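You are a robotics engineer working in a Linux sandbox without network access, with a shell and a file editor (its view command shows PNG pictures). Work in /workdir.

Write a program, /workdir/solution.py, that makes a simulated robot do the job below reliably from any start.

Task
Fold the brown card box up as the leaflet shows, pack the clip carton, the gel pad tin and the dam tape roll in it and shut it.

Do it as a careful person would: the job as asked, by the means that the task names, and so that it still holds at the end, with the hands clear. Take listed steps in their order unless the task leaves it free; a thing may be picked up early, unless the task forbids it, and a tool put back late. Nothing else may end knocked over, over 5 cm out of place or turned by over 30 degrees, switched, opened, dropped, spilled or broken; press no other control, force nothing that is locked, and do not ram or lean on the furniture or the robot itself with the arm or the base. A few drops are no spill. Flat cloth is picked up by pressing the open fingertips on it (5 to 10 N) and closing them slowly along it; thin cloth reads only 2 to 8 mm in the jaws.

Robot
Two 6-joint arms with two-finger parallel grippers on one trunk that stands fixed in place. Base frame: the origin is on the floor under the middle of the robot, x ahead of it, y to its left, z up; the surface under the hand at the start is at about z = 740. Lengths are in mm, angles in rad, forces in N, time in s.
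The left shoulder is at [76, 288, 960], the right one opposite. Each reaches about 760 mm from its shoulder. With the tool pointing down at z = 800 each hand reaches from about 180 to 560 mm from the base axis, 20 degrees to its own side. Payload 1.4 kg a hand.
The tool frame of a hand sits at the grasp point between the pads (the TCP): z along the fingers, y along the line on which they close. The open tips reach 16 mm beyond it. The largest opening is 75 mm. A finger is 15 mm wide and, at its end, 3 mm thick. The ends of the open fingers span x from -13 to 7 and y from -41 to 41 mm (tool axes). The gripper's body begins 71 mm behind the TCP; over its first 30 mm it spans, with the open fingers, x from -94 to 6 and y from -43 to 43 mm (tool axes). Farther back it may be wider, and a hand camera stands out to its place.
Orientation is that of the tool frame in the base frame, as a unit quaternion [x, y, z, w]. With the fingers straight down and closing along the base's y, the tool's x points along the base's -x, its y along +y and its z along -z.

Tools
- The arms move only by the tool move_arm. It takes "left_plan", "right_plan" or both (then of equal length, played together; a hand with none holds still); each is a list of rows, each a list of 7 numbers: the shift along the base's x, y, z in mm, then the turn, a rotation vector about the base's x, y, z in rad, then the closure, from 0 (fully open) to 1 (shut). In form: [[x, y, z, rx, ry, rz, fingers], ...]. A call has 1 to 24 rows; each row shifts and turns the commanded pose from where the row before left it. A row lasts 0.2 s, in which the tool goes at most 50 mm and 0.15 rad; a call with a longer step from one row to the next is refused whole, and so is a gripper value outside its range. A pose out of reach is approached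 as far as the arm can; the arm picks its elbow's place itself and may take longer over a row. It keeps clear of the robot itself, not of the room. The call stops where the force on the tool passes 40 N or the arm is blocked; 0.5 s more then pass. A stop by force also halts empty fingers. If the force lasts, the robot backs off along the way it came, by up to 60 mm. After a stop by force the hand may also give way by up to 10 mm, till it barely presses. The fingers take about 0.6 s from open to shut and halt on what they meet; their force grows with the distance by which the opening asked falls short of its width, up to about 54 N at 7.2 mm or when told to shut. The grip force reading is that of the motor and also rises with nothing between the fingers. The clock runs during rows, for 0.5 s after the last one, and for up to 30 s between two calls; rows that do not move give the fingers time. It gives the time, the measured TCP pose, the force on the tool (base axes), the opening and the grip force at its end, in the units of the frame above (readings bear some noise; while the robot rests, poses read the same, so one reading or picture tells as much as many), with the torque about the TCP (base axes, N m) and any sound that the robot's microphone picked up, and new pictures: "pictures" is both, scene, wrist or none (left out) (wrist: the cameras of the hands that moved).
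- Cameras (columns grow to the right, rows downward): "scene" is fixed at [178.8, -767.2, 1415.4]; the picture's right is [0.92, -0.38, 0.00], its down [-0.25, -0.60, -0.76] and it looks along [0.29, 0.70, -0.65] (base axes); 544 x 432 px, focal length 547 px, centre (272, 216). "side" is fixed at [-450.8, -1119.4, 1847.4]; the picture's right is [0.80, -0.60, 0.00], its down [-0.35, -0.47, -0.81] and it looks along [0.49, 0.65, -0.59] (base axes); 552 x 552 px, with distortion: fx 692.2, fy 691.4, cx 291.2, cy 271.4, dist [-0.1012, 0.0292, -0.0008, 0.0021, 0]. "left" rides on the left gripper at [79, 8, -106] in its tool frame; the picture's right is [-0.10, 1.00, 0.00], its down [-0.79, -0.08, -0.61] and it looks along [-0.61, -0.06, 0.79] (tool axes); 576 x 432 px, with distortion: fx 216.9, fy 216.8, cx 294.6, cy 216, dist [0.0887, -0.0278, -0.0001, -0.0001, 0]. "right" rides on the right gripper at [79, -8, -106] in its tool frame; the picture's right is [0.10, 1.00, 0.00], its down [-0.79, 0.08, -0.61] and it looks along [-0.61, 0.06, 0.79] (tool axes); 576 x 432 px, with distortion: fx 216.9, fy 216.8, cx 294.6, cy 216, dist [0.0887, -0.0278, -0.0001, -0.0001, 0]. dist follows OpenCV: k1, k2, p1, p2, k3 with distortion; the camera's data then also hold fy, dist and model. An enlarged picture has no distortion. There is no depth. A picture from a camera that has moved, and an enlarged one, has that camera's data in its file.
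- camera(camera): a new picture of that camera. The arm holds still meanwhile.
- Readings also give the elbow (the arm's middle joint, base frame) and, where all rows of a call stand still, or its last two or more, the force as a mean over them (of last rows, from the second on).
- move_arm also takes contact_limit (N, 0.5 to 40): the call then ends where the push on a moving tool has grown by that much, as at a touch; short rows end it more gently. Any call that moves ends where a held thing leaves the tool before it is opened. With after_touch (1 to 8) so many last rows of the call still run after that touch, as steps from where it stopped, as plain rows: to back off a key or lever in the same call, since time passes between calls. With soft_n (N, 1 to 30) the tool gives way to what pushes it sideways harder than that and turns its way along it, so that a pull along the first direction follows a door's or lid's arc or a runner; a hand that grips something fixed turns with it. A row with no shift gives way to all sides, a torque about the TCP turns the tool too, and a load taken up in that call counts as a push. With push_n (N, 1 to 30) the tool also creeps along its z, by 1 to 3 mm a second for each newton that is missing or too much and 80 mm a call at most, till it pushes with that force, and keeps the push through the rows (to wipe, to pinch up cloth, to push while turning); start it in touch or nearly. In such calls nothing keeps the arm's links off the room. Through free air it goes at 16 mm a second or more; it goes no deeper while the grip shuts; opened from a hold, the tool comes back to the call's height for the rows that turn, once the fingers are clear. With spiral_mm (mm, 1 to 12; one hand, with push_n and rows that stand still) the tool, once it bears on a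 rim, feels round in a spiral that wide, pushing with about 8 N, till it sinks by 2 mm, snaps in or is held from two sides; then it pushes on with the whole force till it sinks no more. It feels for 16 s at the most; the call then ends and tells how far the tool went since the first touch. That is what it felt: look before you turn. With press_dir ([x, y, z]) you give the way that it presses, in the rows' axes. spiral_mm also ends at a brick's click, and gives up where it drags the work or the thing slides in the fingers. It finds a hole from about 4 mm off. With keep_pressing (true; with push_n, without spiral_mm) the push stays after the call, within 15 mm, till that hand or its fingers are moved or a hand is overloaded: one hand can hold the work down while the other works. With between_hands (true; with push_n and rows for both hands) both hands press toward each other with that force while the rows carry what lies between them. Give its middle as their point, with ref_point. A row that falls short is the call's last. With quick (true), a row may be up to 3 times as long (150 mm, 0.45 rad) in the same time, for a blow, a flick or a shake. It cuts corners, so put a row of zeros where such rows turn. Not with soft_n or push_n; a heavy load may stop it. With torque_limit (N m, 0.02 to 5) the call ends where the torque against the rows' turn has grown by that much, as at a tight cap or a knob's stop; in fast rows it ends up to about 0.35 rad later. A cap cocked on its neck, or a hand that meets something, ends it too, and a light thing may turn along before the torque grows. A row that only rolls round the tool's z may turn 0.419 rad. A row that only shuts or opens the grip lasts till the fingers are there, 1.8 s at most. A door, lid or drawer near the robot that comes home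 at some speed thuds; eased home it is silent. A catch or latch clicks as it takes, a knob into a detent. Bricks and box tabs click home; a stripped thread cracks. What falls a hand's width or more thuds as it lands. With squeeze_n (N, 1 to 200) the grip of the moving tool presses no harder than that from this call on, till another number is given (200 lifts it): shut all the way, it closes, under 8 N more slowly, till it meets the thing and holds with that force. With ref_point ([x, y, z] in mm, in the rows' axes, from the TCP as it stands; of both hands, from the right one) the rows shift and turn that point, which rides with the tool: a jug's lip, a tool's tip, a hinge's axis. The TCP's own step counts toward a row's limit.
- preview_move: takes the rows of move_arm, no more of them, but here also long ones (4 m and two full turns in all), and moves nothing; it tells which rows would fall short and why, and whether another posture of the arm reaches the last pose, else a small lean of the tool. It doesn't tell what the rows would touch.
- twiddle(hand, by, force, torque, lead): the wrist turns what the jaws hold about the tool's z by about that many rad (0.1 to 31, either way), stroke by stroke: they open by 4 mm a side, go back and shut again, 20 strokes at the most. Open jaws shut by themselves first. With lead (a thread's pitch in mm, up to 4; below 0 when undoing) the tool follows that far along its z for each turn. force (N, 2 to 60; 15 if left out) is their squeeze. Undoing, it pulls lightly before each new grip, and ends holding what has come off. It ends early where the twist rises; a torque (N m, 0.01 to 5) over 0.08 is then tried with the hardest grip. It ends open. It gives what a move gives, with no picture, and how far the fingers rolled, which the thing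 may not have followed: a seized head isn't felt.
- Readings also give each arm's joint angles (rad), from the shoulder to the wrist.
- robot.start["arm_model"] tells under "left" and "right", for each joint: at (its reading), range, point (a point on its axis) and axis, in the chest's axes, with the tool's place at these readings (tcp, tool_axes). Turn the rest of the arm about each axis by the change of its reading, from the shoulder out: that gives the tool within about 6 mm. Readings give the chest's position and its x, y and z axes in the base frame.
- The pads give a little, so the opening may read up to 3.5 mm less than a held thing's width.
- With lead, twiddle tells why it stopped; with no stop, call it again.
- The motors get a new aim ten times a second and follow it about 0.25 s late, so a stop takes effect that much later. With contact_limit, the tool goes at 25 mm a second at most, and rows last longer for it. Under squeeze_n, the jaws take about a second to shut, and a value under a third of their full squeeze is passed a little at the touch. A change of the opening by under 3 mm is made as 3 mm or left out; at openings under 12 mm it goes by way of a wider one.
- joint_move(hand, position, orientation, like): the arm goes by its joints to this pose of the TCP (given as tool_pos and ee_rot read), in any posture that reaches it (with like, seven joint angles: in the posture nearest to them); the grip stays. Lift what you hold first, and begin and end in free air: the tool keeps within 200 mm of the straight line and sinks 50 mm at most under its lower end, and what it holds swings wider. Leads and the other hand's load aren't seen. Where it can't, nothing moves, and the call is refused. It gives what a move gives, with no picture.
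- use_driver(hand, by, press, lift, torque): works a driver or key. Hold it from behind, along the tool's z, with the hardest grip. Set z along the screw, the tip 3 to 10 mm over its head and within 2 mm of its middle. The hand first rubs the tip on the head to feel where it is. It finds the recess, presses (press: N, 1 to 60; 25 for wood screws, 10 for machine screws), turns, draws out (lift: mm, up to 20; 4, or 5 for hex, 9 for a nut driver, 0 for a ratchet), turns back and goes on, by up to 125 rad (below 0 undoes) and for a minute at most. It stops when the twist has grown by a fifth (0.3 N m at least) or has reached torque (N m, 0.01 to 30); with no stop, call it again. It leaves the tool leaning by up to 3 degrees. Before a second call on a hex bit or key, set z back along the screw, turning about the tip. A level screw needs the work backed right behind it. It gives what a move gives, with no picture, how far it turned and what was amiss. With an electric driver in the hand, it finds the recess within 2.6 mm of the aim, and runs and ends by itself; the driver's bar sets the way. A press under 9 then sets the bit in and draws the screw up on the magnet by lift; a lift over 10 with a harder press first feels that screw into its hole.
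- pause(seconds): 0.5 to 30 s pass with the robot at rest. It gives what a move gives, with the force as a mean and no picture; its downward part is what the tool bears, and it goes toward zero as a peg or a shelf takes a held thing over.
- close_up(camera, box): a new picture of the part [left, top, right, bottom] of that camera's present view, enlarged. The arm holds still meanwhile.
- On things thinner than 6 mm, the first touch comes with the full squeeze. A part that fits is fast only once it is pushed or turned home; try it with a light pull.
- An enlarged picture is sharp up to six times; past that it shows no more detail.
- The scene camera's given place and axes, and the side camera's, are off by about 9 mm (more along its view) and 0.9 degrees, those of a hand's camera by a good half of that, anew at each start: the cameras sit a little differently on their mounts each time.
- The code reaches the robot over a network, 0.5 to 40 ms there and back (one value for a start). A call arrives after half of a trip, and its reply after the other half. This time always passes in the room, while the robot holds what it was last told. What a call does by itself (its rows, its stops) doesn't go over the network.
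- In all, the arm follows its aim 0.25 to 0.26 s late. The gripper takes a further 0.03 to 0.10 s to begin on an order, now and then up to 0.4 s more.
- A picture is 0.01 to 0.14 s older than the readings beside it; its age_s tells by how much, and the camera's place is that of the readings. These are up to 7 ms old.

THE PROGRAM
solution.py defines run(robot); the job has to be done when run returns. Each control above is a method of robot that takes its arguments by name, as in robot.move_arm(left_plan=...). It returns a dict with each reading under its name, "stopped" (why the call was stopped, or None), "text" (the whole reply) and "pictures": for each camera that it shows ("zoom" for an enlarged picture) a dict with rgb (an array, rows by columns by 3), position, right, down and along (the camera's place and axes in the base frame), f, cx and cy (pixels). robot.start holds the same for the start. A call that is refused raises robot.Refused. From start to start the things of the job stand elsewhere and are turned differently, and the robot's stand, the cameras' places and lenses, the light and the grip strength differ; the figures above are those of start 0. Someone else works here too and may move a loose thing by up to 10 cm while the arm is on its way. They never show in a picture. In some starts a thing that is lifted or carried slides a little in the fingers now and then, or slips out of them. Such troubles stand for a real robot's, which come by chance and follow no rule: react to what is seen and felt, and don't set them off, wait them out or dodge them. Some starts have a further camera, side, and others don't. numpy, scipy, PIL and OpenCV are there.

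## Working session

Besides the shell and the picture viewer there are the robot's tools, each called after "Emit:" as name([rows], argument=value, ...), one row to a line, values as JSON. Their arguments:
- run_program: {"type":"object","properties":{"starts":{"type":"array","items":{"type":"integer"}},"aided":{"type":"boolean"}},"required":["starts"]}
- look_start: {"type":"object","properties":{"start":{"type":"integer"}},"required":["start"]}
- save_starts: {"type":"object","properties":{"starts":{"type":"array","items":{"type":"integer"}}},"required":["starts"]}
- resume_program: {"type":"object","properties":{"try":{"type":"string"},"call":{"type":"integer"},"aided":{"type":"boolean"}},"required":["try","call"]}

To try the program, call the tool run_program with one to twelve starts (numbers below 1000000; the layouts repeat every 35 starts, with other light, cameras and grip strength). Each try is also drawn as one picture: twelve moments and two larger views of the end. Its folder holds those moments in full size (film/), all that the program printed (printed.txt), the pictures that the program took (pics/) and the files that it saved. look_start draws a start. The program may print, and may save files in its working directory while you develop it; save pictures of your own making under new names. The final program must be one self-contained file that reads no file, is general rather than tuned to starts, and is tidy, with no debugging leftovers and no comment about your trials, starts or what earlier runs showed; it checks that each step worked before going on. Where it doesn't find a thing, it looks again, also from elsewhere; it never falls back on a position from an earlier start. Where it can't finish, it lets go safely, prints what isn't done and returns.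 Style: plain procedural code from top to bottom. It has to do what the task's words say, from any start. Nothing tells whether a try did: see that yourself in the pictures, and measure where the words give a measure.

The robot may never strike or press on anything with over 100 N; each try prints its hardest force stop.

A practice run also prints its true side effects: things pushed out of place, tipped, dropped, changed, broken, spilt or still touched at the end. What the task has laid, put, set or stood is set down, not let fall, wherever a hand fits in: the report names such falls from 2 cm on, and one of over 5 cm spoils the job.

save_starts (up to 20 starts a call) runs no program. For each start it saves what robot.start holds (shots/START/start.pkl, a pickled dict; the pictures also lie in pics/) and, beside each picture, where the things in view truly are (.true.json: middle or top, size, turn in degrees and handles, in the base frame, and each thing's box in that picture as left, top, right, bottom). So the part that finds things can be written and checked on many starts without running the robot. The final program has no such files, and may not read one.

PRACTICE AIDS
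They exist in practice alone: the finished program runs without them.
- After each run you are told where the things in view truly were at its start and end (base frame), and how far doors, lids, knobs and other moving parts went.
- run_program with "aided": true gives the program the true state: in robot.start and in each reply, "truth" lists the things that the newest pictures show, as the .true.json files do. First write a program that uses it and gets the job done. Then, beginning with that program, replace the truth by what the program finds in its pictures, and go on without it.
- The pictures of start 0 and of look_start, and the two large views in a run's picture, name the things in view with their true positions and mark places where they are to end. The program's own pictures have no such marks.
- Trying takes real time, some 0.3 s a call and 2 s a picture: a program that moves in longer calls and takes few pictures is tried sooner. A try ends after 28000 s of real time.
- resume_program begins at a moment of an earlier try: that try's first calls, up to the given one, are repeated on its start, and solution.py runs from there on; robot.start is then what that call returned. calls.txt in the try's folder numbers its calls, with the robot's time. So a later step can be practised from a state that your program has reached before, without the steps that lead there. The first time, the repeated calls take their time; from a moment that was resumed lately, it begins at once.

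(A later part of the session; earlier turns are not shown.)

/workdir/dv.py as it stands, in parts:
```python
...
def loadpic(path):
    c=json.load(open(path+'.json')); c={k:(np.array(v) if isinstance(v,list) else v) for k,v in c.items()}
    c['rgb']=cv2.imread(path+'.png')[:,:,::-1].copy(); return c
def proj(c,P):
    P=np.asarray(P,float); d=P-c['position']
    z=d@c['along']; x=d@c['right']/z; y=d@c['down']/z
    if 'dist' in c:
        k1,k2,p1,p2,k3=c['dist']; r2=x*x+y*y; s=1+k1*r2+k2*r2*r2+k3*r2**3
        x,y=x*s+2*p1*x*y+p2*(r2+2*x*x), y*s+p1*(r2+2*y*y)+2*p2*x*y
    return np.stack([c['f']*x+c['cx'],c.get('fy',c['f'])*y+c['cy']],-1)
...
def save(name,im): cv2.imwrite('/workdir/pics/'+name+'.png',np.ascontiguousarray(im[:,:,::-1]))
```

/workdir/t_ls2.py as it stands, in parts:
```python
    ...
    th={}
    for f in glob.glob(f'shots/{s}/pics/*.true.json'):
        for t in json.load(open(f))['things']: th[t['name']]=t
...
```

View /workdir/pics/s.png

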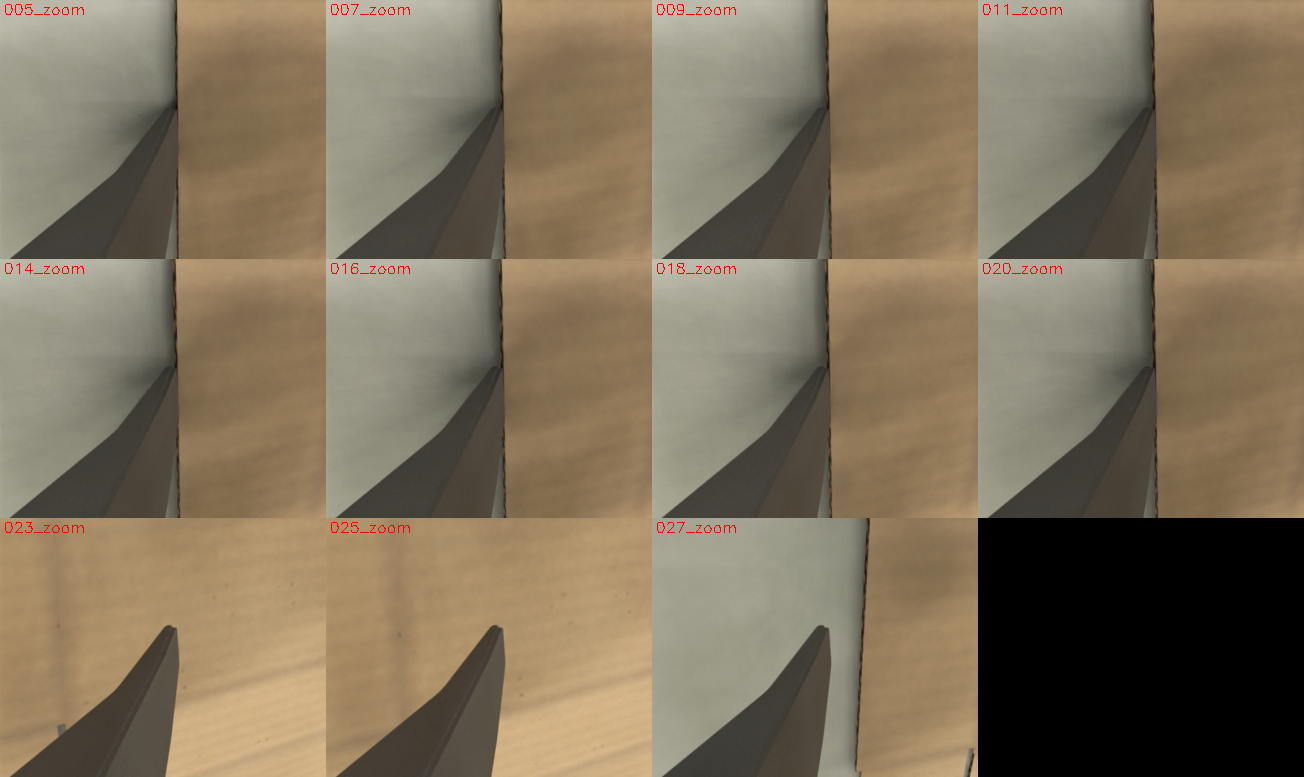

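```bash
cd /workdir; ls; cat lib0.py; cat lib_ik.py; cat lib_mv.py; cat e2.py
```

```text
dv.py
e1.py
e2.py
e3.py
kin.py
lib0.py
lib_ik.py
lib_mv.py
mk.sh
pics
runs
sheet.py
shots
solution.py
start0
t1.py
t2.py
t3.py
t4.py
t_ls.py
t_ls2.py
import numpy as np, cv2, pickle
from scipy.spatial.transform import Rotation as Rot
np.set_printoptions(precision=1,suppress=True,linewidth=200)
S={}
HANDS=('left','right')
DOWN=np.diag([-1.,1,-1])
def rv(v): return Rot.from_rotvec(np.asarray(v,float)).as_matrix()
def rx(d): return rv([np.radians(d),0,0])
def ry(d): return rv([0,np.radians(d),0])
def rz(d): return rv([0,0,np.radians(d)])
def logr(R): return Rot.from_matrix(R).as_rotvec()
def unit(v): v=np.asarray(v,float); return v/np.linalg.norm(v)
def frame(z,y=None,x=None):
    z=unit(z)
    if y is not None:
        x=unit(np.cross(y,z))
    else:
        x=unit(np.asarray(x,float)-z*(z@np.asarray(x,float)))
    return np.column_stack([x,np.cross(z,x),z])
def pose(h):
    r=S['r']; return np.array(r[h+'_tool_pos'],float),Rot.from_quat(r[h+'_ee_rot']).as_matrix()
def init(robot):
    S['robot']=robot; S['r']=robot.start
    S['cmd']={h:pose(h) for h in HANDS}
    S['g']={h:(0. if S['r'][h+'_width']>70 else 1.) for h in HANDS}
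    S['truth']={}; note(robot.start)
def note(r):
    for t in r.get('truth',[]) or []: S['truth'][t['name'].replace('brown card box','').strip() or 'box']=t
def rows_for(h,way,speed,turn):
    p,R=S['cmd'][h]; g=S['g'][h]; out=[]
    for w in way:
        p1=p if w[0] is None else np.asarray(w[0],float); R1=R if w[1] is None else w[1]; g1=g if len(w)<3 or w[2] is None else w[2]
        out.append((p1-p,logr(R1@R.T),g,g1)); p,R,g=p1,R1,g1
    return out
def go(left=None,right=None,speed=40,turn=0.14,hold=0,**kw):
    ways={h:(w if isinstance(w,list) else [w]) for h,w in (('left',left),('right',right)) if w is not None}
    segs={h:rows_for(h,w,speed,turn) for h,w in ways.items()}
    n=max(len(s) for s in segs.values()); rows={h:[] for h in segs}
    for h in segs:
        while len(segs[h])<n: segs[h].append((np.zeros(3),np.zeros(3),segs[h][-1][3],segs[h][-1][3]))
    for i in range(n):
        k=max(int(np.ceil(max(np.linalg.norm(s[i][0])/speed,np.linalg.norm(s[i][1])/turn,1e-6))) for s in segs.values())
        for h,s in segs.items():
            d,w,g0,g1=s[i]
            rows[h]+=[list(d/k)+list(w/k)+[g0+(g1-g0)*(j+1)/k] for j in range(k)]
    for h in rows: rows[h]+=[[0]*6+[rows[h][-1][6]]]*hold
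    n=len(next(iter(rows.values()))); pics=kw.pop('pictures',None)
    for i in range(0,n,24):
        a={h+'_plan':[[float(x) for x in row] for row in rows[h][i:i+24]] for h in rows}
        if pics and i+24>=n: a['pictures']=pics
        r=S['robot'].move_arm(**a,**kw); S['r']=r; note(r)
        for h in rows:
            p,R=S['cmd'][h]
            for row in rows[h][i:i+24]: p=p+np.array(row[:3]); R=rv(row[3:6])@R
            S['cmd'][h]=(p,R); S['g'][h]=rows[h][i:i+24][-1][6]
        if r['stopped'] or 'short' in r['text']:
            print('   STOP',r['stopped'],[l for l in r['text'].split('\n') if 'short' in l or 'sound' in l])
            for h in rows: S['cmd'][h]=pose(h)
            break
    return r
def show(tag,*hs):
    r=S['r']
    for h in hs or HANDS:
        p,R=pose(h); c,Rc=S['cmd'][h]
        print(tag,h[0],'t',r['clock'],'p',p,'lag',c-p,np.degrees(logr(Rc@R.T)),'F',r[h+'_ft_force'],'w',r[h+'_width'])
def angles():
    return {k:t['now'] for k,t in S['truth'].items() if 'now' in t and abs(t['now'])>0.6}
def cam(name='scene'):
    r=S['robot'].camera(camera=name); note(r); return r['pictures'][name]
def proj(c,P):
    P=np.asarray(P,float); d=P-c['position']
    z=d@c['along']; x=d@c['right']/z; y=d@c['down']/z
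    if c.get('dist') is not None:
        k1,k2,p1,p2,k3=c['dist']; r2=x*x+y*y; s=1+k1*r2+k2*r2*r2+k3*r2**3
        x,y=x*s+2*p1*x*y+p2*(r2+2*x*x), y*s+p1*(r2+2*y*y)+2*p2*x*y
    return np.stack([c['f']*x+c['cx'],c.get('fy',c['f'])*y+c['cy']],-1)
def zoom(P,rad,name='scene'):
    c=S.setdefault('fixed',{}).get(name)
    if c is None: c=S['fixed'][name]=S['robot'].start['pictures'].get(name) if name in S['robot'].start.get('pictures',{}) else cam(name)
    u,v=proj(c,P); k=rad*c['f']/((np.asarray(P)-c['position'])@c['along']); H,W=c['rgb'].shape[:2]
    a=k*W/H; u=np.clip(u,a,W-a); v=np.clip(v,k,H-k)
    r=S['robot'].close_up(camera=name,box=[int(max(0,u-a)),int(max(0,v-k)),int(min(W,u+a)),int(min(H,v+k))]); note(r)
    return r['pictures']['zoom']
def boxframe():
    t=S['truth']; b=t['box']; a=np.radians(b['yaw'])
    return np.array([b['centre'][0],b['centre'][1],740.]),rv([0,0,a])
def tru(tag=''):
    b=S['truth']['box']; print('   truth',tag,b['centre'],b['yaw'],b['tilt'],angles())
def tip(h,f=0):
    p,R=pose(h); return p+R@[0,f*(S['r'][h+'_width']/2),16]
def settle(tg,n=3,tol=1.5,**kw):
    for i in range(n):
        mv={}
        for h,(p,R) in tg.items():
            pm,Rm=pose(h); c,Rc=S['cmd'][h]
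            if np.linalg.norm(p-pm)>tol: mv[h]=(c+(p-pm),rv(0.7*logr(R@Rm.T))@Rc)
        if not mv: break
        go(**mv,**kw)
R0=np.array([[0,0,1.],[0,1,0],[-1,0,0]])
SIDE={'left':1,'right':-1}
def ik(h,p,R):
    """Joint angles (yaw, shoulder, elbow, wrist pitch, wrist yaw, roll) and the margin to the nearest limit (rad)."""
    W=np.asarray(p,float)-166.3*R[:,2]-44*R[:,0]-[60,300*SIDE[h],960]
    yaw=np.arctan2(W[1],W[0]); M=rv([0,0,-yaw])@R@R0.T
    psi=np.arcsin(np.clip(M[1,0],-1,1)); th=np.arctan2(-M[2,0],M[0,0]); phi=np.arctan2(-M[1,2],M[1,1])
    a=np.hypot(W[0],W[1])-20-74*np.cos(th); b=W[2]+74*np.sin(th); d=np.hypot(a,b)
    L1,L2=264,252.24
    if d>L1+L2-1: return None,-(d-L1-L2+1)/200-.01
    up=np.arctan2(b,a)+np.arccos((L1*L1+d*d-L2*L2)/(2*L1*d))
    fore=np.arctan2(b-L1*np.sin(up),a-L1*np.cos(up))-np.arctan2(60,245)
    q2=np.pi/2-up; q4=-fore-q2+np.pi/2; q5=th+fore
    q=np.array([yaw,q2,q4,q5,psi,phi])
    m=min(q2+1.536,2.059-q2,q4-0.035,3.054-q4,1.536-abs(q5),1.536-abs(psi),2.059-abs(phi))
    return q,m
def fk(h,q):
    Rb=rv([0,0,q[0]]); p0=np.array([60,300*SIDE[h],960.]); P=[p0]; A=[Rb[:,2]]
    p=p0+Rb@[20,0,0]; R=Rb
    for ang,link in ((q[1],[0,0,264]),(q[2]-np.pi/2,[245,0,60]),(q[3],[74,0,0])):
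        P.append(p); A.append(Rb[:,1]); R=R@rv([0,ang,0]); p=p+R@link
    P.append(p); A.append(R[:,2]); R=R@rv([0,0,q[4]])
    P.append(p); A.append(R[:,0]); R=R@rv([q[5],0,0])@R0
    p=p+166.3*R[:,2]+44*R[:,0]
    return p,R,np.array(P),np.array(A)
def joints(h,r=None):
    a=(r or S['r'])[h+'_joint angles']; s=SIDE[h]
    return np.array([-s*a[0],a[1],a[3],a[4],s*(a[5]-np.pi/2),-s*a[6]])
def jac(h,q,at=None):
    p,R,P,A=fk(h,q); p=p if at is None else at
    return np.vstack([np.cross(A,p-P).T/1000,A.T])
KQ=np.array([80,80,80,10,10,10.])
FRIC=np.array([6,19,13,17,17,14])*1e-3
TIP=np.array([0,0,16.])
def init2():
    S['des']={h:(*pose(h),np.zeros(3),np.zeros(3)) for h in HANDS}
    S['dir']={h:np.zeros(6) for h in HANDS}; S['bias']={h:np.zeros(6) for h in HANDS}; S['log']=[]
def wp(p=None,R=None,g=None,F=None,at=None,t=0):
    return dict(p=p,R=R,g=g,F=F,at=at,t=t)
def move(left=None,right=None,speed=200,turn=0.6,hold=2,**kw):
    """Way points give the place p of the tool point `at` (tool axes), the orientation R, the closure g and the force F to press with."""
    ways={h:(w if isinstance(w,list) else [w]) for h,w in (('left',left),('right',right)) if w is not None}
    n=max(len(w) for w in ways.values())
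    path={h:[] for h in ways}; cur={h:S['des'][h]+(S['g'][h],) for h in ways}
    for i in range(n):
        seg={}; k=1
        for h,w in ways.items():
            w=w[i] if i<len(w) else wp()
            p,R,F,at,g=cur[h]
            at1=at if w['at'] is None else np.asarray(w['at'],float)
            a=p+R@at1; b=a if w['p'] is None else np.asarray(w['p'],float)
            R1=R if w['R'] is None else w['R']; F1=F if w['F'] is None else np.asarray(w['F'],float); g1=g if w['g'] is None else w['g']
            om=logr(R1@R.T); seg[h]=(a,b,R,om,F,F1,g,g1,at1); cur[h]=(b-R1@at1,R1,F1,at1,g1)
            k=max(k,np.linalg.norm(b-a)/speed*5,np.linalg.norm(b-R1@at1-p)/200*5,np.linalg.norm(om)/turn*5,np.linalg.norm(F1-F)/6,w['t']*5)
        k=int(np.ceil(k-1e-6))
        for h,(a,b,R,om,F,F1,g,g1,at) in seg.items():
            for j in range(1,k+1):
                u=j/k; Ru=rv(om*u)@R; path[h].append((a+(b-a)*u-Ru@at,Ru,F+(F1-F)*u,at,g+(g1-g)*u))
    aims={h:[] for h in ways}
    for h in ways:
        qp=ik(h,*S['des'][h][:2])[0]; s=S['dir'][h]
        for p,R,F,at,g in path[h]:
            q,m=ik(h,p,R)
            if m<0: raise RuntimeError(f'{h} out of reach {p} {R[:,2]} {q} {m}')
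            s=np.clip(s+(q-qp)/0.002,-1,1); qp=q
            qc=q+S['bias'][h]+FRIC*s+jac(h,q,p+R@at)[:3].T@F/KQ
            aims[h].append(fk(h,qc)[:2]+(g,))
        S['dir'][h]=s; S['des'][h]=cur[h][:4]
    r=go(**aims,speed=49,turn=0.148,hold=hold,**kw)
    if r['stopped']:
        for h in ways: S['des'][h]=(*pose(h),np.zeros(3),S['des'][h][3]); S['dir'][h]=np.zeros(6)
    S['log'].append((dict(S['cmd']),dict(S['des']),{k:v for k,v in r.items() if k not in ('pictures','text','truth')}))
    return r
def where(h,at=None):
    p,R=pose(h); return p+R@(S['des'][h][3] if at is None else at)
def run(robot):
    init(robot); init2()
    o,B=boxframe()
    W=lambda *v:o+B@np.array(v,float)
    V=lambda *v:B@np.array(v,float)
    Rl=B@frame([0.6,-0.3,-1],x=[-1,-1,0])
    Rr=B@frame([-0.3,0.55,-0.8],y=[0,1,0])
    if ik('right',W(40,-180,0),Rr)[1]<0: Rr=Rr@rz(180)
    print(ik('right',W(40,-180,0),Rr),ik('left',W(-50,0,16),Rl))
    def rep(tag,pic=True):
        r=S['r']; print(tag,'R',B.T@(where('right')-o),B.T@r['right_ft_force'],r['clock'],end='')
        if pic: note(robot.close_up(camera='right',box=[100,60,400,285])); tru()
    def arc(a,r): a=np.radians(a); return W(50,-69-r*np.cos(a),1.5+r*np.sin(a))
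    move(left=wp(W(-60,20,30),Rl,1,at=TIP),right=wp(W(50,-200,60),Rr,1,at=TIP))
    move(left=[wp(W(-60,20,3)),wp(F=[0,0,-22])],right=[wp(W(50,-192,-20))],speed=80)
    move(right=wp(W(50,-165,-20))); rep('under')
    for A in (10,20,40,60,90,120):
        move(right=[wp(arc(a,85)) for a in np.arange(max(-5,A-50),A+1,10 if A>20 else 5)],speed=60); rep(str(A))
        move(right=[wp(arc(a,88)) for a in np.arange(A,max(-10,A-60)-1,-10)]); rep('rel')
    robot.pause(seconds=20); rep('later')
```

```bash
cd /workdir; cat sheet.py dv.py mk.sh; ls runs shots/4 shots/4/pics; python -c "
import json
d=json.load(open('shots/4/pics/000_scene.true.json'))
print(json.dumps(d)[:5000])"
```

```text
import sys,glob,cv2,numpy as np,os
def last():
    return sorted(glob.glob('/workdir/runs/*'),key=os.path.getmtime)[-1]
a=sys.argv[1:]
d=last() if not a or a[0]=='-' else glob.glob(f'/workdir/runs/{a[0]}_*')[0]
fs=[f for f in sorted(glob.glob(d+'/pics/*.png')) if not os.path.basename(f).startswith('000')]
sel=a[1] if len(a)>1 else ':'
fs=eval('fs['+sel+']') if ':' in sel else [fs[int(i)] for i in sel.split(',')]
cols=int(a[2]) if len(a)>2 else 3; sc=float(a[3]) if len(a)>3 else 1
ims=[]
for f in fs:
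    im=cv2.imread(f); im=cv2.resize(im,(int(544*sc),int(432*sc)),interpolation=cv2.INTER_AREA); im=(255*(im/255.)**0.8).astype(np.uint8)
    cv2.putText(im,os.path.basename(f)[:-4],(3,14),0,.5,(0,0,255),1); ims.append(im)
while len(ims)%cols: ims.append(np.zeros_like(ims[0]))
cv2.imwrite('/workdir/pics/s.png',np.vstack([np.hstack(ims[i:i+cols]) for i in range(0,len(ims),cols)]))
print(d,len(fs))
import json, numpy as np, cv2
np.set_printoptions(precision=2,suppress=True,linewidth=200)
def loadpic(path):
    c=json.load(open(path+'.json')); c={k:(np.array(v) if isinstance(v,list) else v) for k,v in c.items()}
    c['rgb']=cv2.imread(path+'.png')[:,:,::-1].copy(); return c
def proj(c,P):
    P=np.asarray(P,float); d=P-c['position']
    z=d@c['along']; x=d@c['right']/z; y=d@c['down']/z
    if 'dist' in c:
        k1,k2,p1,p2,k3=c['dist']; r2=x*x+y*y; s=1+k1*r2+k2*r2*r2+k3*r2**3
        x,y=x*s+2*p1*x*y+p2*(r2+2*x*x), y*s+p1*(r2+2*y*y)+2*p2*x*y
    return np.stack([c['f']*x+c['cx'],c.get('fy',c['f'])*y+c['cy']],-1)
def rect(c,o,yaw,xr,yr,s,z=743):
    xs=np.arange(xr[0],xr[1],1/s); ys=np.arange(yr[1],yr[0],-1/s)
    X,Y=np.meshgrid(xs,ys); ca,sa=np.cos(yaw),np.sin(yaw)
    P=np.stack([o[0]+ca*X-sa*Y,o[1]+sa*X+ca*Y,np.full_like(X,z)],-1)
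    uv=(proj(c,P)-0.5).astype(np.float32)
    im=cv2.remap(c['rgb'],uv[...,0],uv[...,1],cv2.INTER_CUBIC)
    m=(uv[...,0]>=0)&(uv[...,1]>=0)&(uv[...,0]<c['rgb'].shape[1]-1)&(uv[...,1]<c['rgb'].shape[0]-1)
    return im,m
def save(name,im): cv2.imwrite('/workdir/pics/'+name+'.png',np.ascontiguousarray(im[:,:,::-1]))
#!/bin/bash
cat "$@" > /workdir/solution.py
runs:
002_start0
004_start7
005_start0
006_start7
007_start7
008_start7
009_start7
010_start7
011_start7
012_start7
013_start4
013_start7
014_start7
015_start7
016_start7
017_start4

shots/4:
pics
start.pkl

shots/4/pics:
000_left.json
000_left.png
000_left.true.json
000_right.json
000_right.png
000_right.true.json
000_scene.json
000_scene.png
000_scene.true.json
000_side.json
000_side.png
000_side.true.json
{"time_s": 0.0, "things": [{"name": "brown card box", "centre": [457.0, 44.0, 741.0], "size": [173.0, 138.0, 3.0], "yaw": -97.0, "tilt": 0, "foot_top_z": [740.0, 743.0], "box": [197, 196, 290, 295]}, {"name": "clip carton", "centre": [474.0, -180.0, 750.0], "size": [70.0, 45.0, 21.0], "yaw": 127.0, "tilt": 0, "foot_top_z": [740.0, 761.0], "box": [295, 305, 334, 336]}, {"name": "brown card box inside", "top": [459.0, 44.0, 743.0], "size": [146.0, 101.0], "yaw": -97.0}, {"name": "gel pad tin", "centre": [388.0, -222.0, 749.0], "size": [51.0, 51.0, 19.0], "yaw": 89.0, "tilt": 0, "foot_top_z": [740.0, 759.0], "box": [283, 351, 309, 378]}, {"name": "dam tape roll", "centre": [564.0, 239.0, 749.0], "size": [54.0, 54.0, 18.0], "yaw": 42.0, "tilt": 0, "foot_top_z": [740.0, 758.0], "box": [214, 139, 238, 163]}, {"name": "brown card box inner wall", "centre": [309.0, 62.0, 741.0], "handles": [[293.0, 64.0, 741.0]], "moves": "turns", "axis": [0.12, 0.99, 0.0], "pivot": [333.0, 59.0, 741.0], "now": -0.0, "shut_open": [90.0,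 0.0], "box": [154, 246, 210, 318]}, {"name": "brown card box wall top", "centre": [337.0, 59.0, 741.0], "moves": "turns", "axis": [0.12, 0.99, 0.0], "pivot": [340.0, 59.0, 741.0], "now": -0.0, "shut_open": [90.0, 0.0], "box": [175, 244, 213, 308]}, {"name": "brown card box front wall", "centre": [364.0, 56.0, 741.0], "moves": "turns", "axis": [0.12, 0.99, 0.0], "pivot": [389.0, 53.0, 741.0], "now": -0.0, "shut_open": [90.0, 0.0], "box": [177, 232, 234, 308]}, {"name": "brown card box left front ear", "centre": [377.0, 166.0, 741.0], "handles": [[353.0, 159.0, 741.0]], "moves": "turns", "axis": [0.12, 0.99, 0.0], "pivot": [406.0, 163.0, 741.0], "now": -0.0, "shut_open": [90.0, 0.0], "box": [165, 222, 181, 234]}, {"name": "brown card box left side", "centre": [471.0, 155.0, 741.0], "moves": "turns", "axis": [0.99, -0.12, 0.0], "pivot": [468.0, 130.0, 741.0], "now": 0.0, "shut_open": [90.0, 0.0], "box": [201, 180, 247, 216]}, {"name": "brown card box right front ear", "centre": [350.0, -54.0, 741.0], "handles": [[328.0, -48.0, 741.0]], "moves": "turns", "axis": [0.12, 0.99, 0.0], "pivot": [379.0, -59.0, 741.0], "now": -0.0, "shut_open": [90.0, 0.0], "box": [212, 295, 247, 324]}, {"name": "brown card box right side", "centre": [444.0, -66.0, 741.0], "moves": "turns", "axis": [-0.99, 0.12, 0.0], "pivot": [447.0, -42.0, 741.0], "now": 0.0, "shut_open": [90.0, 0.0], "box": [235, 261, 301, 314]}, {"name": "brown card box back wall", "centre": [551.0, 33.0, 741.0], "moves": "turns", "axis": [-0.12, -0.99, 0.0], "pivot": [526.0, 36.0, 741.0], "now": -0.0, "shut_open": [90.0, 0.0], "box": [248, 186, 309, 260]}, {"name": "brown card box left back ear", "centre": [563.0, 143.0, 741.0], "handles": [[583.0, 131.0, 741.0]], "moves": "turns", "axis": [-0.12, -0.99, 0.0], "pivot": [536.0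, 147.0, 741.0], "now": 0.0, "shut_open": [90.0, 0.0], "box": [236, 172, 267, 196]}, {"name": "brown card box right back ear", "centre": [537.0, -77.0, 741.0], "handles": [[558.0, -75.0, 741.0]], "moves": "turns", "axis": [-0.12, -0.99, 0.0], "pivot": [509.0, -75.0, 741.0], "now": 0.0, "shut_open": [90.0, 0.0], "box": [289, 249, 320, 280]}, {"name": "brown card box lid", "centre": [638.0, 22.0, 741.0], "moves": "turns", "axis": [-0.12, -0.99, 0.0], "pivot": [575.0, 30.0, 741.0], "now": -0.0, "shut_open": [90.0, 0.0], "box": [268, 160, 356, 247]}]}
```

```bash
cd /workdir; ls pics; ls runs/002_start0 runs/002_start0/pics | head -50
```

```text
g1.png
g2.png
g3.png
rect.png
s.png
scenes0.png
scenes12.png
runs/002_start0:
calls.txt
film
film.png
pics
printed.txt
solution.py

runs/002_start0/pics:
000_left.json
000_left.png
000_right.json
000_right.png
000_scene.json
000_scene.png
000_side.json
000_side.png
001_zoom.json
001_zoom.png
002_zoom.json
002_zoom.png
003_zoom.json
003_zoom.png
004_zoom.json
004_zoom.png
005_zoom.json
005_zoom.png
006_zoom.json
006_zoom.png
007_zoom.json
007_zoom.png
008_zoom.json
008_zoom.png
```

View /workdir/shots/4/pics/000_scene.png

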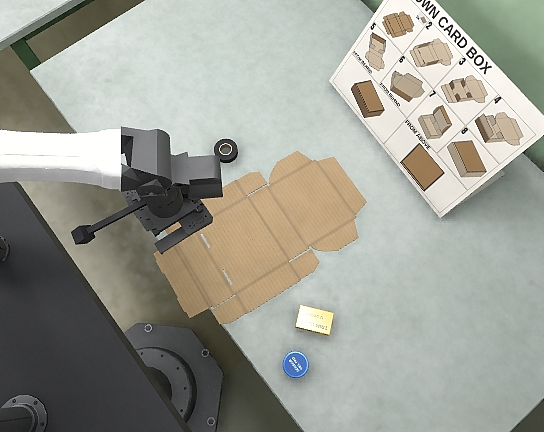

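View /workdir/start0/pics/000_scene.png

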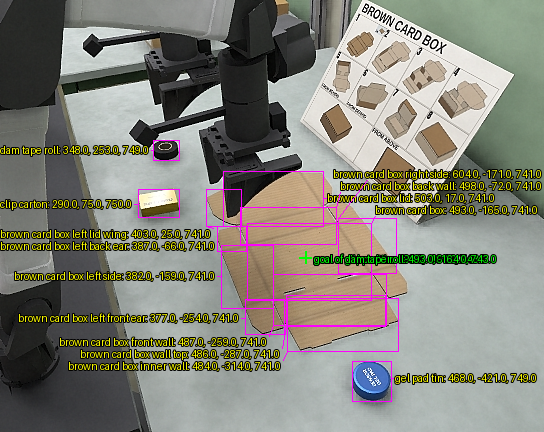

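```bash
cd /workdir; cat > dry.py <<'EOF'
import sys,pickle,json,numpy as np
from scipy.spatial.transform import Rotation as Rot
st=int(sys.argv[1])
src=open('/workdir/solution.py').read(); G={}; exec(compile(src,'solution.py','exec'),G)
start=pickle.load(open(f'/workdir/shots/{st}/start.pkl','rb'))
start['truth']=json.load(open(f'/workdir/shots/{st}/pics/000_scene.true.json'))['things']
class Fake:
    class Refused(Exception): pass
    def __init__(s): s.start=start; s.r=dict(start); s.r['stopped']=None; s.n=0
    def move_arm(s,left_plan=None,right_plan=None,**kw):
        r=dict(s.r); s.n+=1
        for h,pl in (('left',left_plan),('right',right_plan)):
            if pl is None: continue
            p=np.array(r[h+'_tool_pos'],float); R=Rot.from_quat(r[h+'_ee_rot'])
            for row in pl: p=p+row[:3]; R=Rot.from_rotvec(row[3:6])*R
            r[h+'_tool_pos']=list(p); r[h+'_ee_rot']=list(R.as_quat()); r[h+'_width']=75*(1-pl[-1][6]); n=len(pl)
        r['clock']=round(r['clock']+0.2*n+.5,1); r['text']=''; s.r=r; return r
    def pause(s,seconds): return s.r
    def camera(s,camera): return s.r
    def close_up(s,camera,box):
        r=dict(s.r); r['pictures']={'zoom':start['pictures']['scene']}; return r
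f=Fake()
if '-q' in sys.argv: G['print']=lambda *a,**k:None
G['run'](f); print('dry ok calls',f.n,'clock',f.r['clock'])
EOF
sed -i 's/Rl=B@frame(\[0.6,-0.3,-1\],x=\[-1,-1,0\])/Rl=frame([0.3,-0.5,-1],x=[-1,0,0])/' e2.py; ./mk.sh lib0.py lib_ik.py lib_mv.py e2.py; python dry.py 4 | tail -5
```

```text
rel R [  54.9 -147.    37.8] [-0.   0.3  0.8] 31.5   truth  [457.0, 44.0, 741.0] -97.0 0 {}
120 R [ 45.1 -22.6  71.8] [-0.   0.3  0.8] 35.4   truth  [457.0, 44.0, 741.0] -97.0 0 {}
rel R [  48.9 -112.8   83.8] [-0.   0.3  0.8] 37.7   truth  [457.0, 44.0, 741.0] -97.0 0 {}
later R [  48.9 -112.8   83.8] [-0.   0.3  0.8] 37.7   truth  [457.0, 44.0, 741.0] -97.0 0 {}
dry ok calls 15 clock 37.7
```

Emit:
run_program(starts=[4], aided=true)

```text
start 4: the program ran to its end; ended at 57 s after 30 calls; force stops 0; side effects: none; picture: runs/018_start4/film.png
truly, at the start (base frame, mm): brown card box middle [457.0, 44.0, 741.0], turned -97.0 degrees; clip carton middle [474.0, -180.0, 750.0], turned 127.0 degrees; brown card box inside top [459.0, 44.0, 743.0], turned -97.0 degrees; gel pad tin middle [388.0, -222.0, 749.0], turned 89.0 degrees; dam tape roll middle [564.0, 239.0, 749.0], turned 42.0 degrees; brown card box inner wall middle [309.0, 62.0, 741.0], turned to -0.0 degrees (shut 90.0, open 0.0); brown card box wall top middle [337.0, 59.0, 741.0], turned to -0.0 degrees (shut 90.0, open 0.0); brown card box front wall middle [364.0, 56.0, 741.0], turned to -0.0 degrees (shut 90.0, open 0.0); brown card box left front ear middle [377.0, 166.0, 741.0], turned to -0.0 degrees (shut 90.0, open 0.0); brown card box left side middle [471.0, 155.0, 741.0], turned to 0.0 degrees (shut 90.0, open 0.0); brown card box right front ear middle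 [350.0, -54.0, 741.0], turned to -0.0 degrees (shut 90.0, open 0.0); brown card box right side middle [444.0, -66.0, 741.0], turned to 0.0 degrees (shut 90.0, open 0.0); brown card box back wall middle [551.0, 33.0, 741.0], turned to -0.0 degrees (shut 90.0, open 0.0); brown card box left back ear middle [563.0, 143.0, 741.0], turned to 0.0 degrees (shut 90.0, open 0.0); brown card box right back ear middle [537.0, -77.0, 741.0], turned to 0.0 degrees (shut 90.0, open 0.0); brown card box lid middle [638.0, 22.0, 741.0], turned to -0.0 degrees (shut 90.0, open 0.0)
truly, at the end (base frame, mm): brown card box middle [460.0, 49.0, 743.0], turned -95.0 degrees; clip carton middle [474.0, -180.0, 750.0], turned 127.0 degrees; brown card box inside top [462.0, 49.0, 744.0], turned -95.0 degrees; gel pad tin middle [388.0, -222.0, 749.0], turned 89.0 degrees; dam tape roll middle [564.0, 239.0, 749.0], turned 42.0 degrees; brown card box left side middle [470.0, 160.0, 743.0], turned to -0.0 degrees (shut 90.0, open 0.0); brown card box left back ear middle [563.0, 152.0, 742.0], turned to 0.5 degrees (shut 90.0, open 0.0); brown card box right front ear middle [356.0, -53.0, 745.0], turned to -0.0 degrees (shut 90.0, open 0.0); brown card box wall top middle [339.0, 60.0, 745.0], turned to -0.7 degrees (shut 90.0, open 0.0); brown card box inner wall middle [312.0, 63.0, 741.0], turned to -8.4 degrees (shut 90.0, open 0.0); brown card box front wall middle [367.0, 58.0, 744.0], turned to 0.1 degrees (shut 90.0, open 0.0); brown card box back wall middle [554.0, 41.0, 742.0], turned to 0.6 degrees (shut 90.0, open 0.0); brown card box left front ear middle [376.0, 169.0, 744.0], turned to -0.0 degrees (shut 90.0, open 0.0); brown card box right side middle [450.0, -61.0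, 743.0], turned to 0.3 degrees (shut 90.0, open 0.0); brown card box left lid wing middle [654.0, 133.0, 742.0], turned to -0.0 degrees (shut 90.0, open 0.0); brown card box lid middle [642.0, 33.0, 742.0], turned to 0.3 degrees (shut 90.0, open 0.0)
truly, parts that move: brown card box inner wall turns from 90 (shut) to 0 (open) degrees: -0 at the start, -24.1 to -0 on the way, -8.4 at the end; brown card box wall top turns from 90 (shut) to 0 (open) degrees: -0 at the start, -14.5 to -0 on the way, -0.7 at the end; brown card box front wall turns from 90 (shut) to 0 (open) degrees: -0 at the start, -7.1 to 0.1 on the way, 0.1 at the end; brown card box left front ear turns from 90 (shut) to 0 (open) degrees: -0 at the start, -0 to -0 on the way, -0 at the end; brown card box left side turns from 90 (shut) to 0 (open) degrees: 0 at the start, 0 to 0 on the way, -0 at the end; brown card box right front ear turns from 90 (shut) to 0 (open) degrees: -0 at the start, -0 to -0 on the way, -0 at the end; brown card box right side turns from 90 (shut) to 0 (open) degrees: 0 at the start, 0 to 0.3 on the way, 0.3 at the end; brown card box back wall turns from 90 (shut) to 0 (open) degrees: -0 at the start, -0 to 1.7 on the way, 0.6 at the end
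(array([ 1.2,  0.7,  2.2, -0.2, -0.5, -0.2]), np.float64(0.8990958324244764)) (array([-0.3,  0.8,  1.8,  0.2, -0.3, -0.4]), np.float64(1.1977376430716136))
   STOP None ["right hand out of reach, approached as far as the arm can: row 1 (row 1: the arm would meet the robot's body; short by 4.0 mm and 0.0 rad)"]
   STOP None ["right hand out of reach, approached as far as the arm can: row 1 (row 1: the arm would meet the robot's body; short by 35.0 mm and 0.017 rad)"]
under R [  50.1 -197.5   44.4] [-0.8 -1.3  2.2] 5.2   truth  [457.0, 44.0, 741.0] -97.0 0 {}
10 R [  52.6 -150.5    8.7] [ 1.6 -0.7 -3.3] 7.4   truth  [461.0, 46.0, 742.0] -96.0 0 {'inner wall': -1.0, 'wall top': -0.9}
rel R [  52.7 -147.8   -9.8] [ 3.5 -4.8 11.4] 9.0   truth  [457.0, 49.0, 754.0] -95.0 5 {'inner wall': -19.4, 'wall top': -14.5, 'front wall': -7.1, 'back wall': 1.6, 'lid': 1.0}
20 R [  54.6 -147.3   22.1] [ 1.6 -0.5 -3.5] 11.1   truth  [461.0, 47.0, 743.0] -96.0 1 {'inner wall': -5.7, 'wall top': -0.9}
rel R [  56.  -147.8  -11.3] [ 5.1 -4.5 11.1] 12.9   truth  [456.0, 49.0, 754.0] -94.0 5 {'inner wall': -22.8, 'wall top': -14.2, 'front wall': -6.8, 'back wall': 1.7, 'lid': 1.1}
40 R [  54.5 -137.6   41.5] [ 0.9 -1.7 -3.2] 15.7   truth  [461.0, 47.0, 743.0] -95.0 1 {'inner wall': -7.5, 'wall top': -0.9}
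rel R [  59.4 -149.1  -12.6] [ 2.2 -4.3 10. ] 17.9   truth  [456.0, 50.0, 754.0] -94.0 5 {'inner wall': -24.1, 'wall top': -13.5, 'front wall': -6.4, 'back wall': 1.6, 'lid': 0.9}
60 R [  54.9 -110.5   65.4] [-0.1 -0.2 -2.7] 21.4   truth  [460.0, 49.0, 743.0] -95.0 1 {'inner wall': -8.6, 'wall top': -0.9}
rel R [  57.9 -153.3   -3.8] [ 1.  -0.3  6.4] 23.8   truth  [459.0, 50.0, 749.0] -95.0 2 {'inner wall': -14.1, 'wall top': -5.3, 'front wall': -3.2}
90 R [ 54.1 -67.7  77.8] [ 4.6 -3.9  0.4] 27.7   truth  [460.0, 49.0, 743.0] -95.0 1 {'inner wall': -8.4, 'wall top': -0.7}
rel R [  55.1 -142.2   37.1] [0.5 1.2 2. ] 30.1   truth  [460.0, 49.0, 743.0] -95.0 1 {'inner wall': -8.4, 'wall top': -0.7}
120 R [ 55.2 -26.3  66.7] [ 4.1 -3.9  1.9] 34.1   truth  [460.0, 49.0, 743.0] -95.0 1 {'inner wall': -8.4, 'wall top': -0.7, 'right back ear': 1.3}
rel R [  54.8 -110.5   70.3] [-6.2  2.3 -0.5] 36.4   truth  [460.0, 49.0, 743.0] -95.0 1 {'inner wall': -8.4, 'wall top': -0.7, 'right back ear': 1.3}
later R [  54.8 -110.5   70.3] [-6.2  2.3 -0.5] 36.4   truth  [460.0, 49.0, 743.0] -95.0 1 {'inner wall': -8.4, 'wall top': -0.7, 'right back ear': 1.3}
```

```bash
cd /workdir; cat > t5.py <<'EOF'
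from dv import *
import pickle
ims=[]
for s in range(23):
    c=loadpic(f'shots/{s}/pics/000_scene'); T={}
    import glob
    for f in glob.glob(f'shots/{s}/pics/*.true.json'):
        for t in json.load(open(f))['things']: T[t['name']]=t
    b=T['brown card box']
    print(s,b['centre'][:2],b['yaw'],[ (k.split()[0],T[k]['centre'][:2]) for k in T if not k.startswith('brown')])
    # base-frame top view: x up, y left
    xs=np.arange(1000,50,-2.6); ys=np.arange(600,-600,-2.6); X,Y=np.meshgrid(xs,ys,indexing='ij')
    uv=(proj(c,np.stack([X,Y,np.full_like(X,741)],-1))-.5).astype(np.float32)
    im=cv2.remap(c['rgb'],uv[...,0],uv[...,1],cv2.INTER_LINEAR)
    for x in (200,400,600,800): cv2.line(im,(225,int((1000-x)/2.6)),(237,int((1000-x)/2.6)),(255,0,0),1)
    cv2.putText(im,str(s),(3,16),0,.6,(255,0,0),2); ims.append(im)
ims.append(ims[0]*0)
for k in range(2): save(f'lay{k}',np.vstack([np.hstack(ims[k*12+i:k*12+i+4]) for i in (0,4,8)]))
EOF
python t5.py
```

```text
0 [493.0, -165.0] -3.0 [('clip', [290.0, 75.0]), ('gel', [468.0, -421.0]), ('dam', [348.0, 253.0])]
1 [490.0, -55.0] 110.0 [('clip', [336.0, -298.0]), ('gel', [553.0, -365.0]), ('dam', [309.0, 32.0])]
2 [410.0, 40.0] -60.0 [('clip', [284.0, -246.0]), ('gel', [396.0, -265.0]), ('dam', [381.0, 395.0])]
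3 [315.0, 111.0] -98.0 [('clip', [367.0, -286.0]), ('gel', [457.0, -133.0]), ('dam', [415.0, 521.0])]
4 [457.0, 44.0] -97.0 [('clip', [474.0, -180.0]), ('gel', [388.0, -222.0]), ('dam', [564.0, 239.0])]
5 [402.0, 100.0] -120.0 [('clip', [648.0, -156.0]), ('gel', [537.0, -195.0]), ('dam', [524.0, 415.0])]
6 [500.0, -35.0] -135.0 [('clip', [419.0, -306.0]), ('gel', [429.0, -201.0]), ('dam', [456.0, 244.0])]
7 [429.0, 87.0] -108.0 [('clip', [501.0, -139.0]), ('gel', [424.0, -242.0]), ('dam', [474.0, 362.0])]
8 [404.0, 41.0] -71.0 [('clip', [456.0, -155.0]), ('gel', [574.0, -188.0]), ('dam', [463.0, 340.0])]
9 [475.0, -27.0] -26.0 [('clip', [362.0, -280.0]), ('gel', [541.0, -247.0]), ('dam', [461.0, 353.0])]
10 [294.0, 112.0] -95.0 [('clip', [276.0, -170.0]), ('gel', [395.0, -113.0]), ('dam', [415.0, 322.0])]
11 [423.0, 109.0] 142.0 [('clip', [511.0, -243.0]), ('gel', [402.0, -232.0]), ('dam', [304.0, 317.0])]
12 [316.0, -39.0] -86.0 [('clip', [433.0, -305.0]), ('gel', [323.0, -341.0]), ('dam', [405.0, 160.0])]
13 [456.0, 141.0] 84.0 [('clip', [330.0, -236.0]), ('gel', [520.0, -215.0]), ('dam', [468.0, 349.0])]
14 [460.0, 130.0] -118.0 [('clip', [472.0, -173.0]), ('gel', [486.0, -73.0]), ('dam', [595.0, 521.0])]
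15 [396.0, 35.0] -13.0 [('clip', [259.0, -199.0]), ('gel', [375.0, -267.0]), ('dam', [257.0, 340.0])]
16 [349.0, 143.0] 40.0 [('clip', [301.0, -193.0]), ('gel', [235.0, -85.0]), ('dam', [433.0, 307.0])]
17 [334.0, 4.0] -71.0 [('clip', [494.0, -256.0]), ('gel', [508.0, -153.0]), ('dam', [376.0, 270.0])]
18 [344.0, -63.0] -92.0 [('clip', [225.0, -287.0]), ('gel', [321.0, -286.0]), ('dam', [230.0, 146.0])]
19 [461.0, 2.0] -178.0 [('clip', [331.0, -407.0]), ('gel', [306.0, -292.0]), ('dam', [437.0, 249.0])]
20 [537.0, -155.0] 106.0 [('clip', [305.0, -404.0]), ('gel', [504.0, -468.0]), ('dam', [602.0, 73.0])]
21 [439.0, -103.0] -85.0 [('clip', [464.0, -298.0]), ('gel', [451.0, -403.0]), ('dam', [440.0, 94.0])]
22 [437.0, -28.0] -124.0 [('clip', [273.0, -229.0]), ('gel', [437.0, -264.0]), ('dam', [388.0, 196.0])]
```

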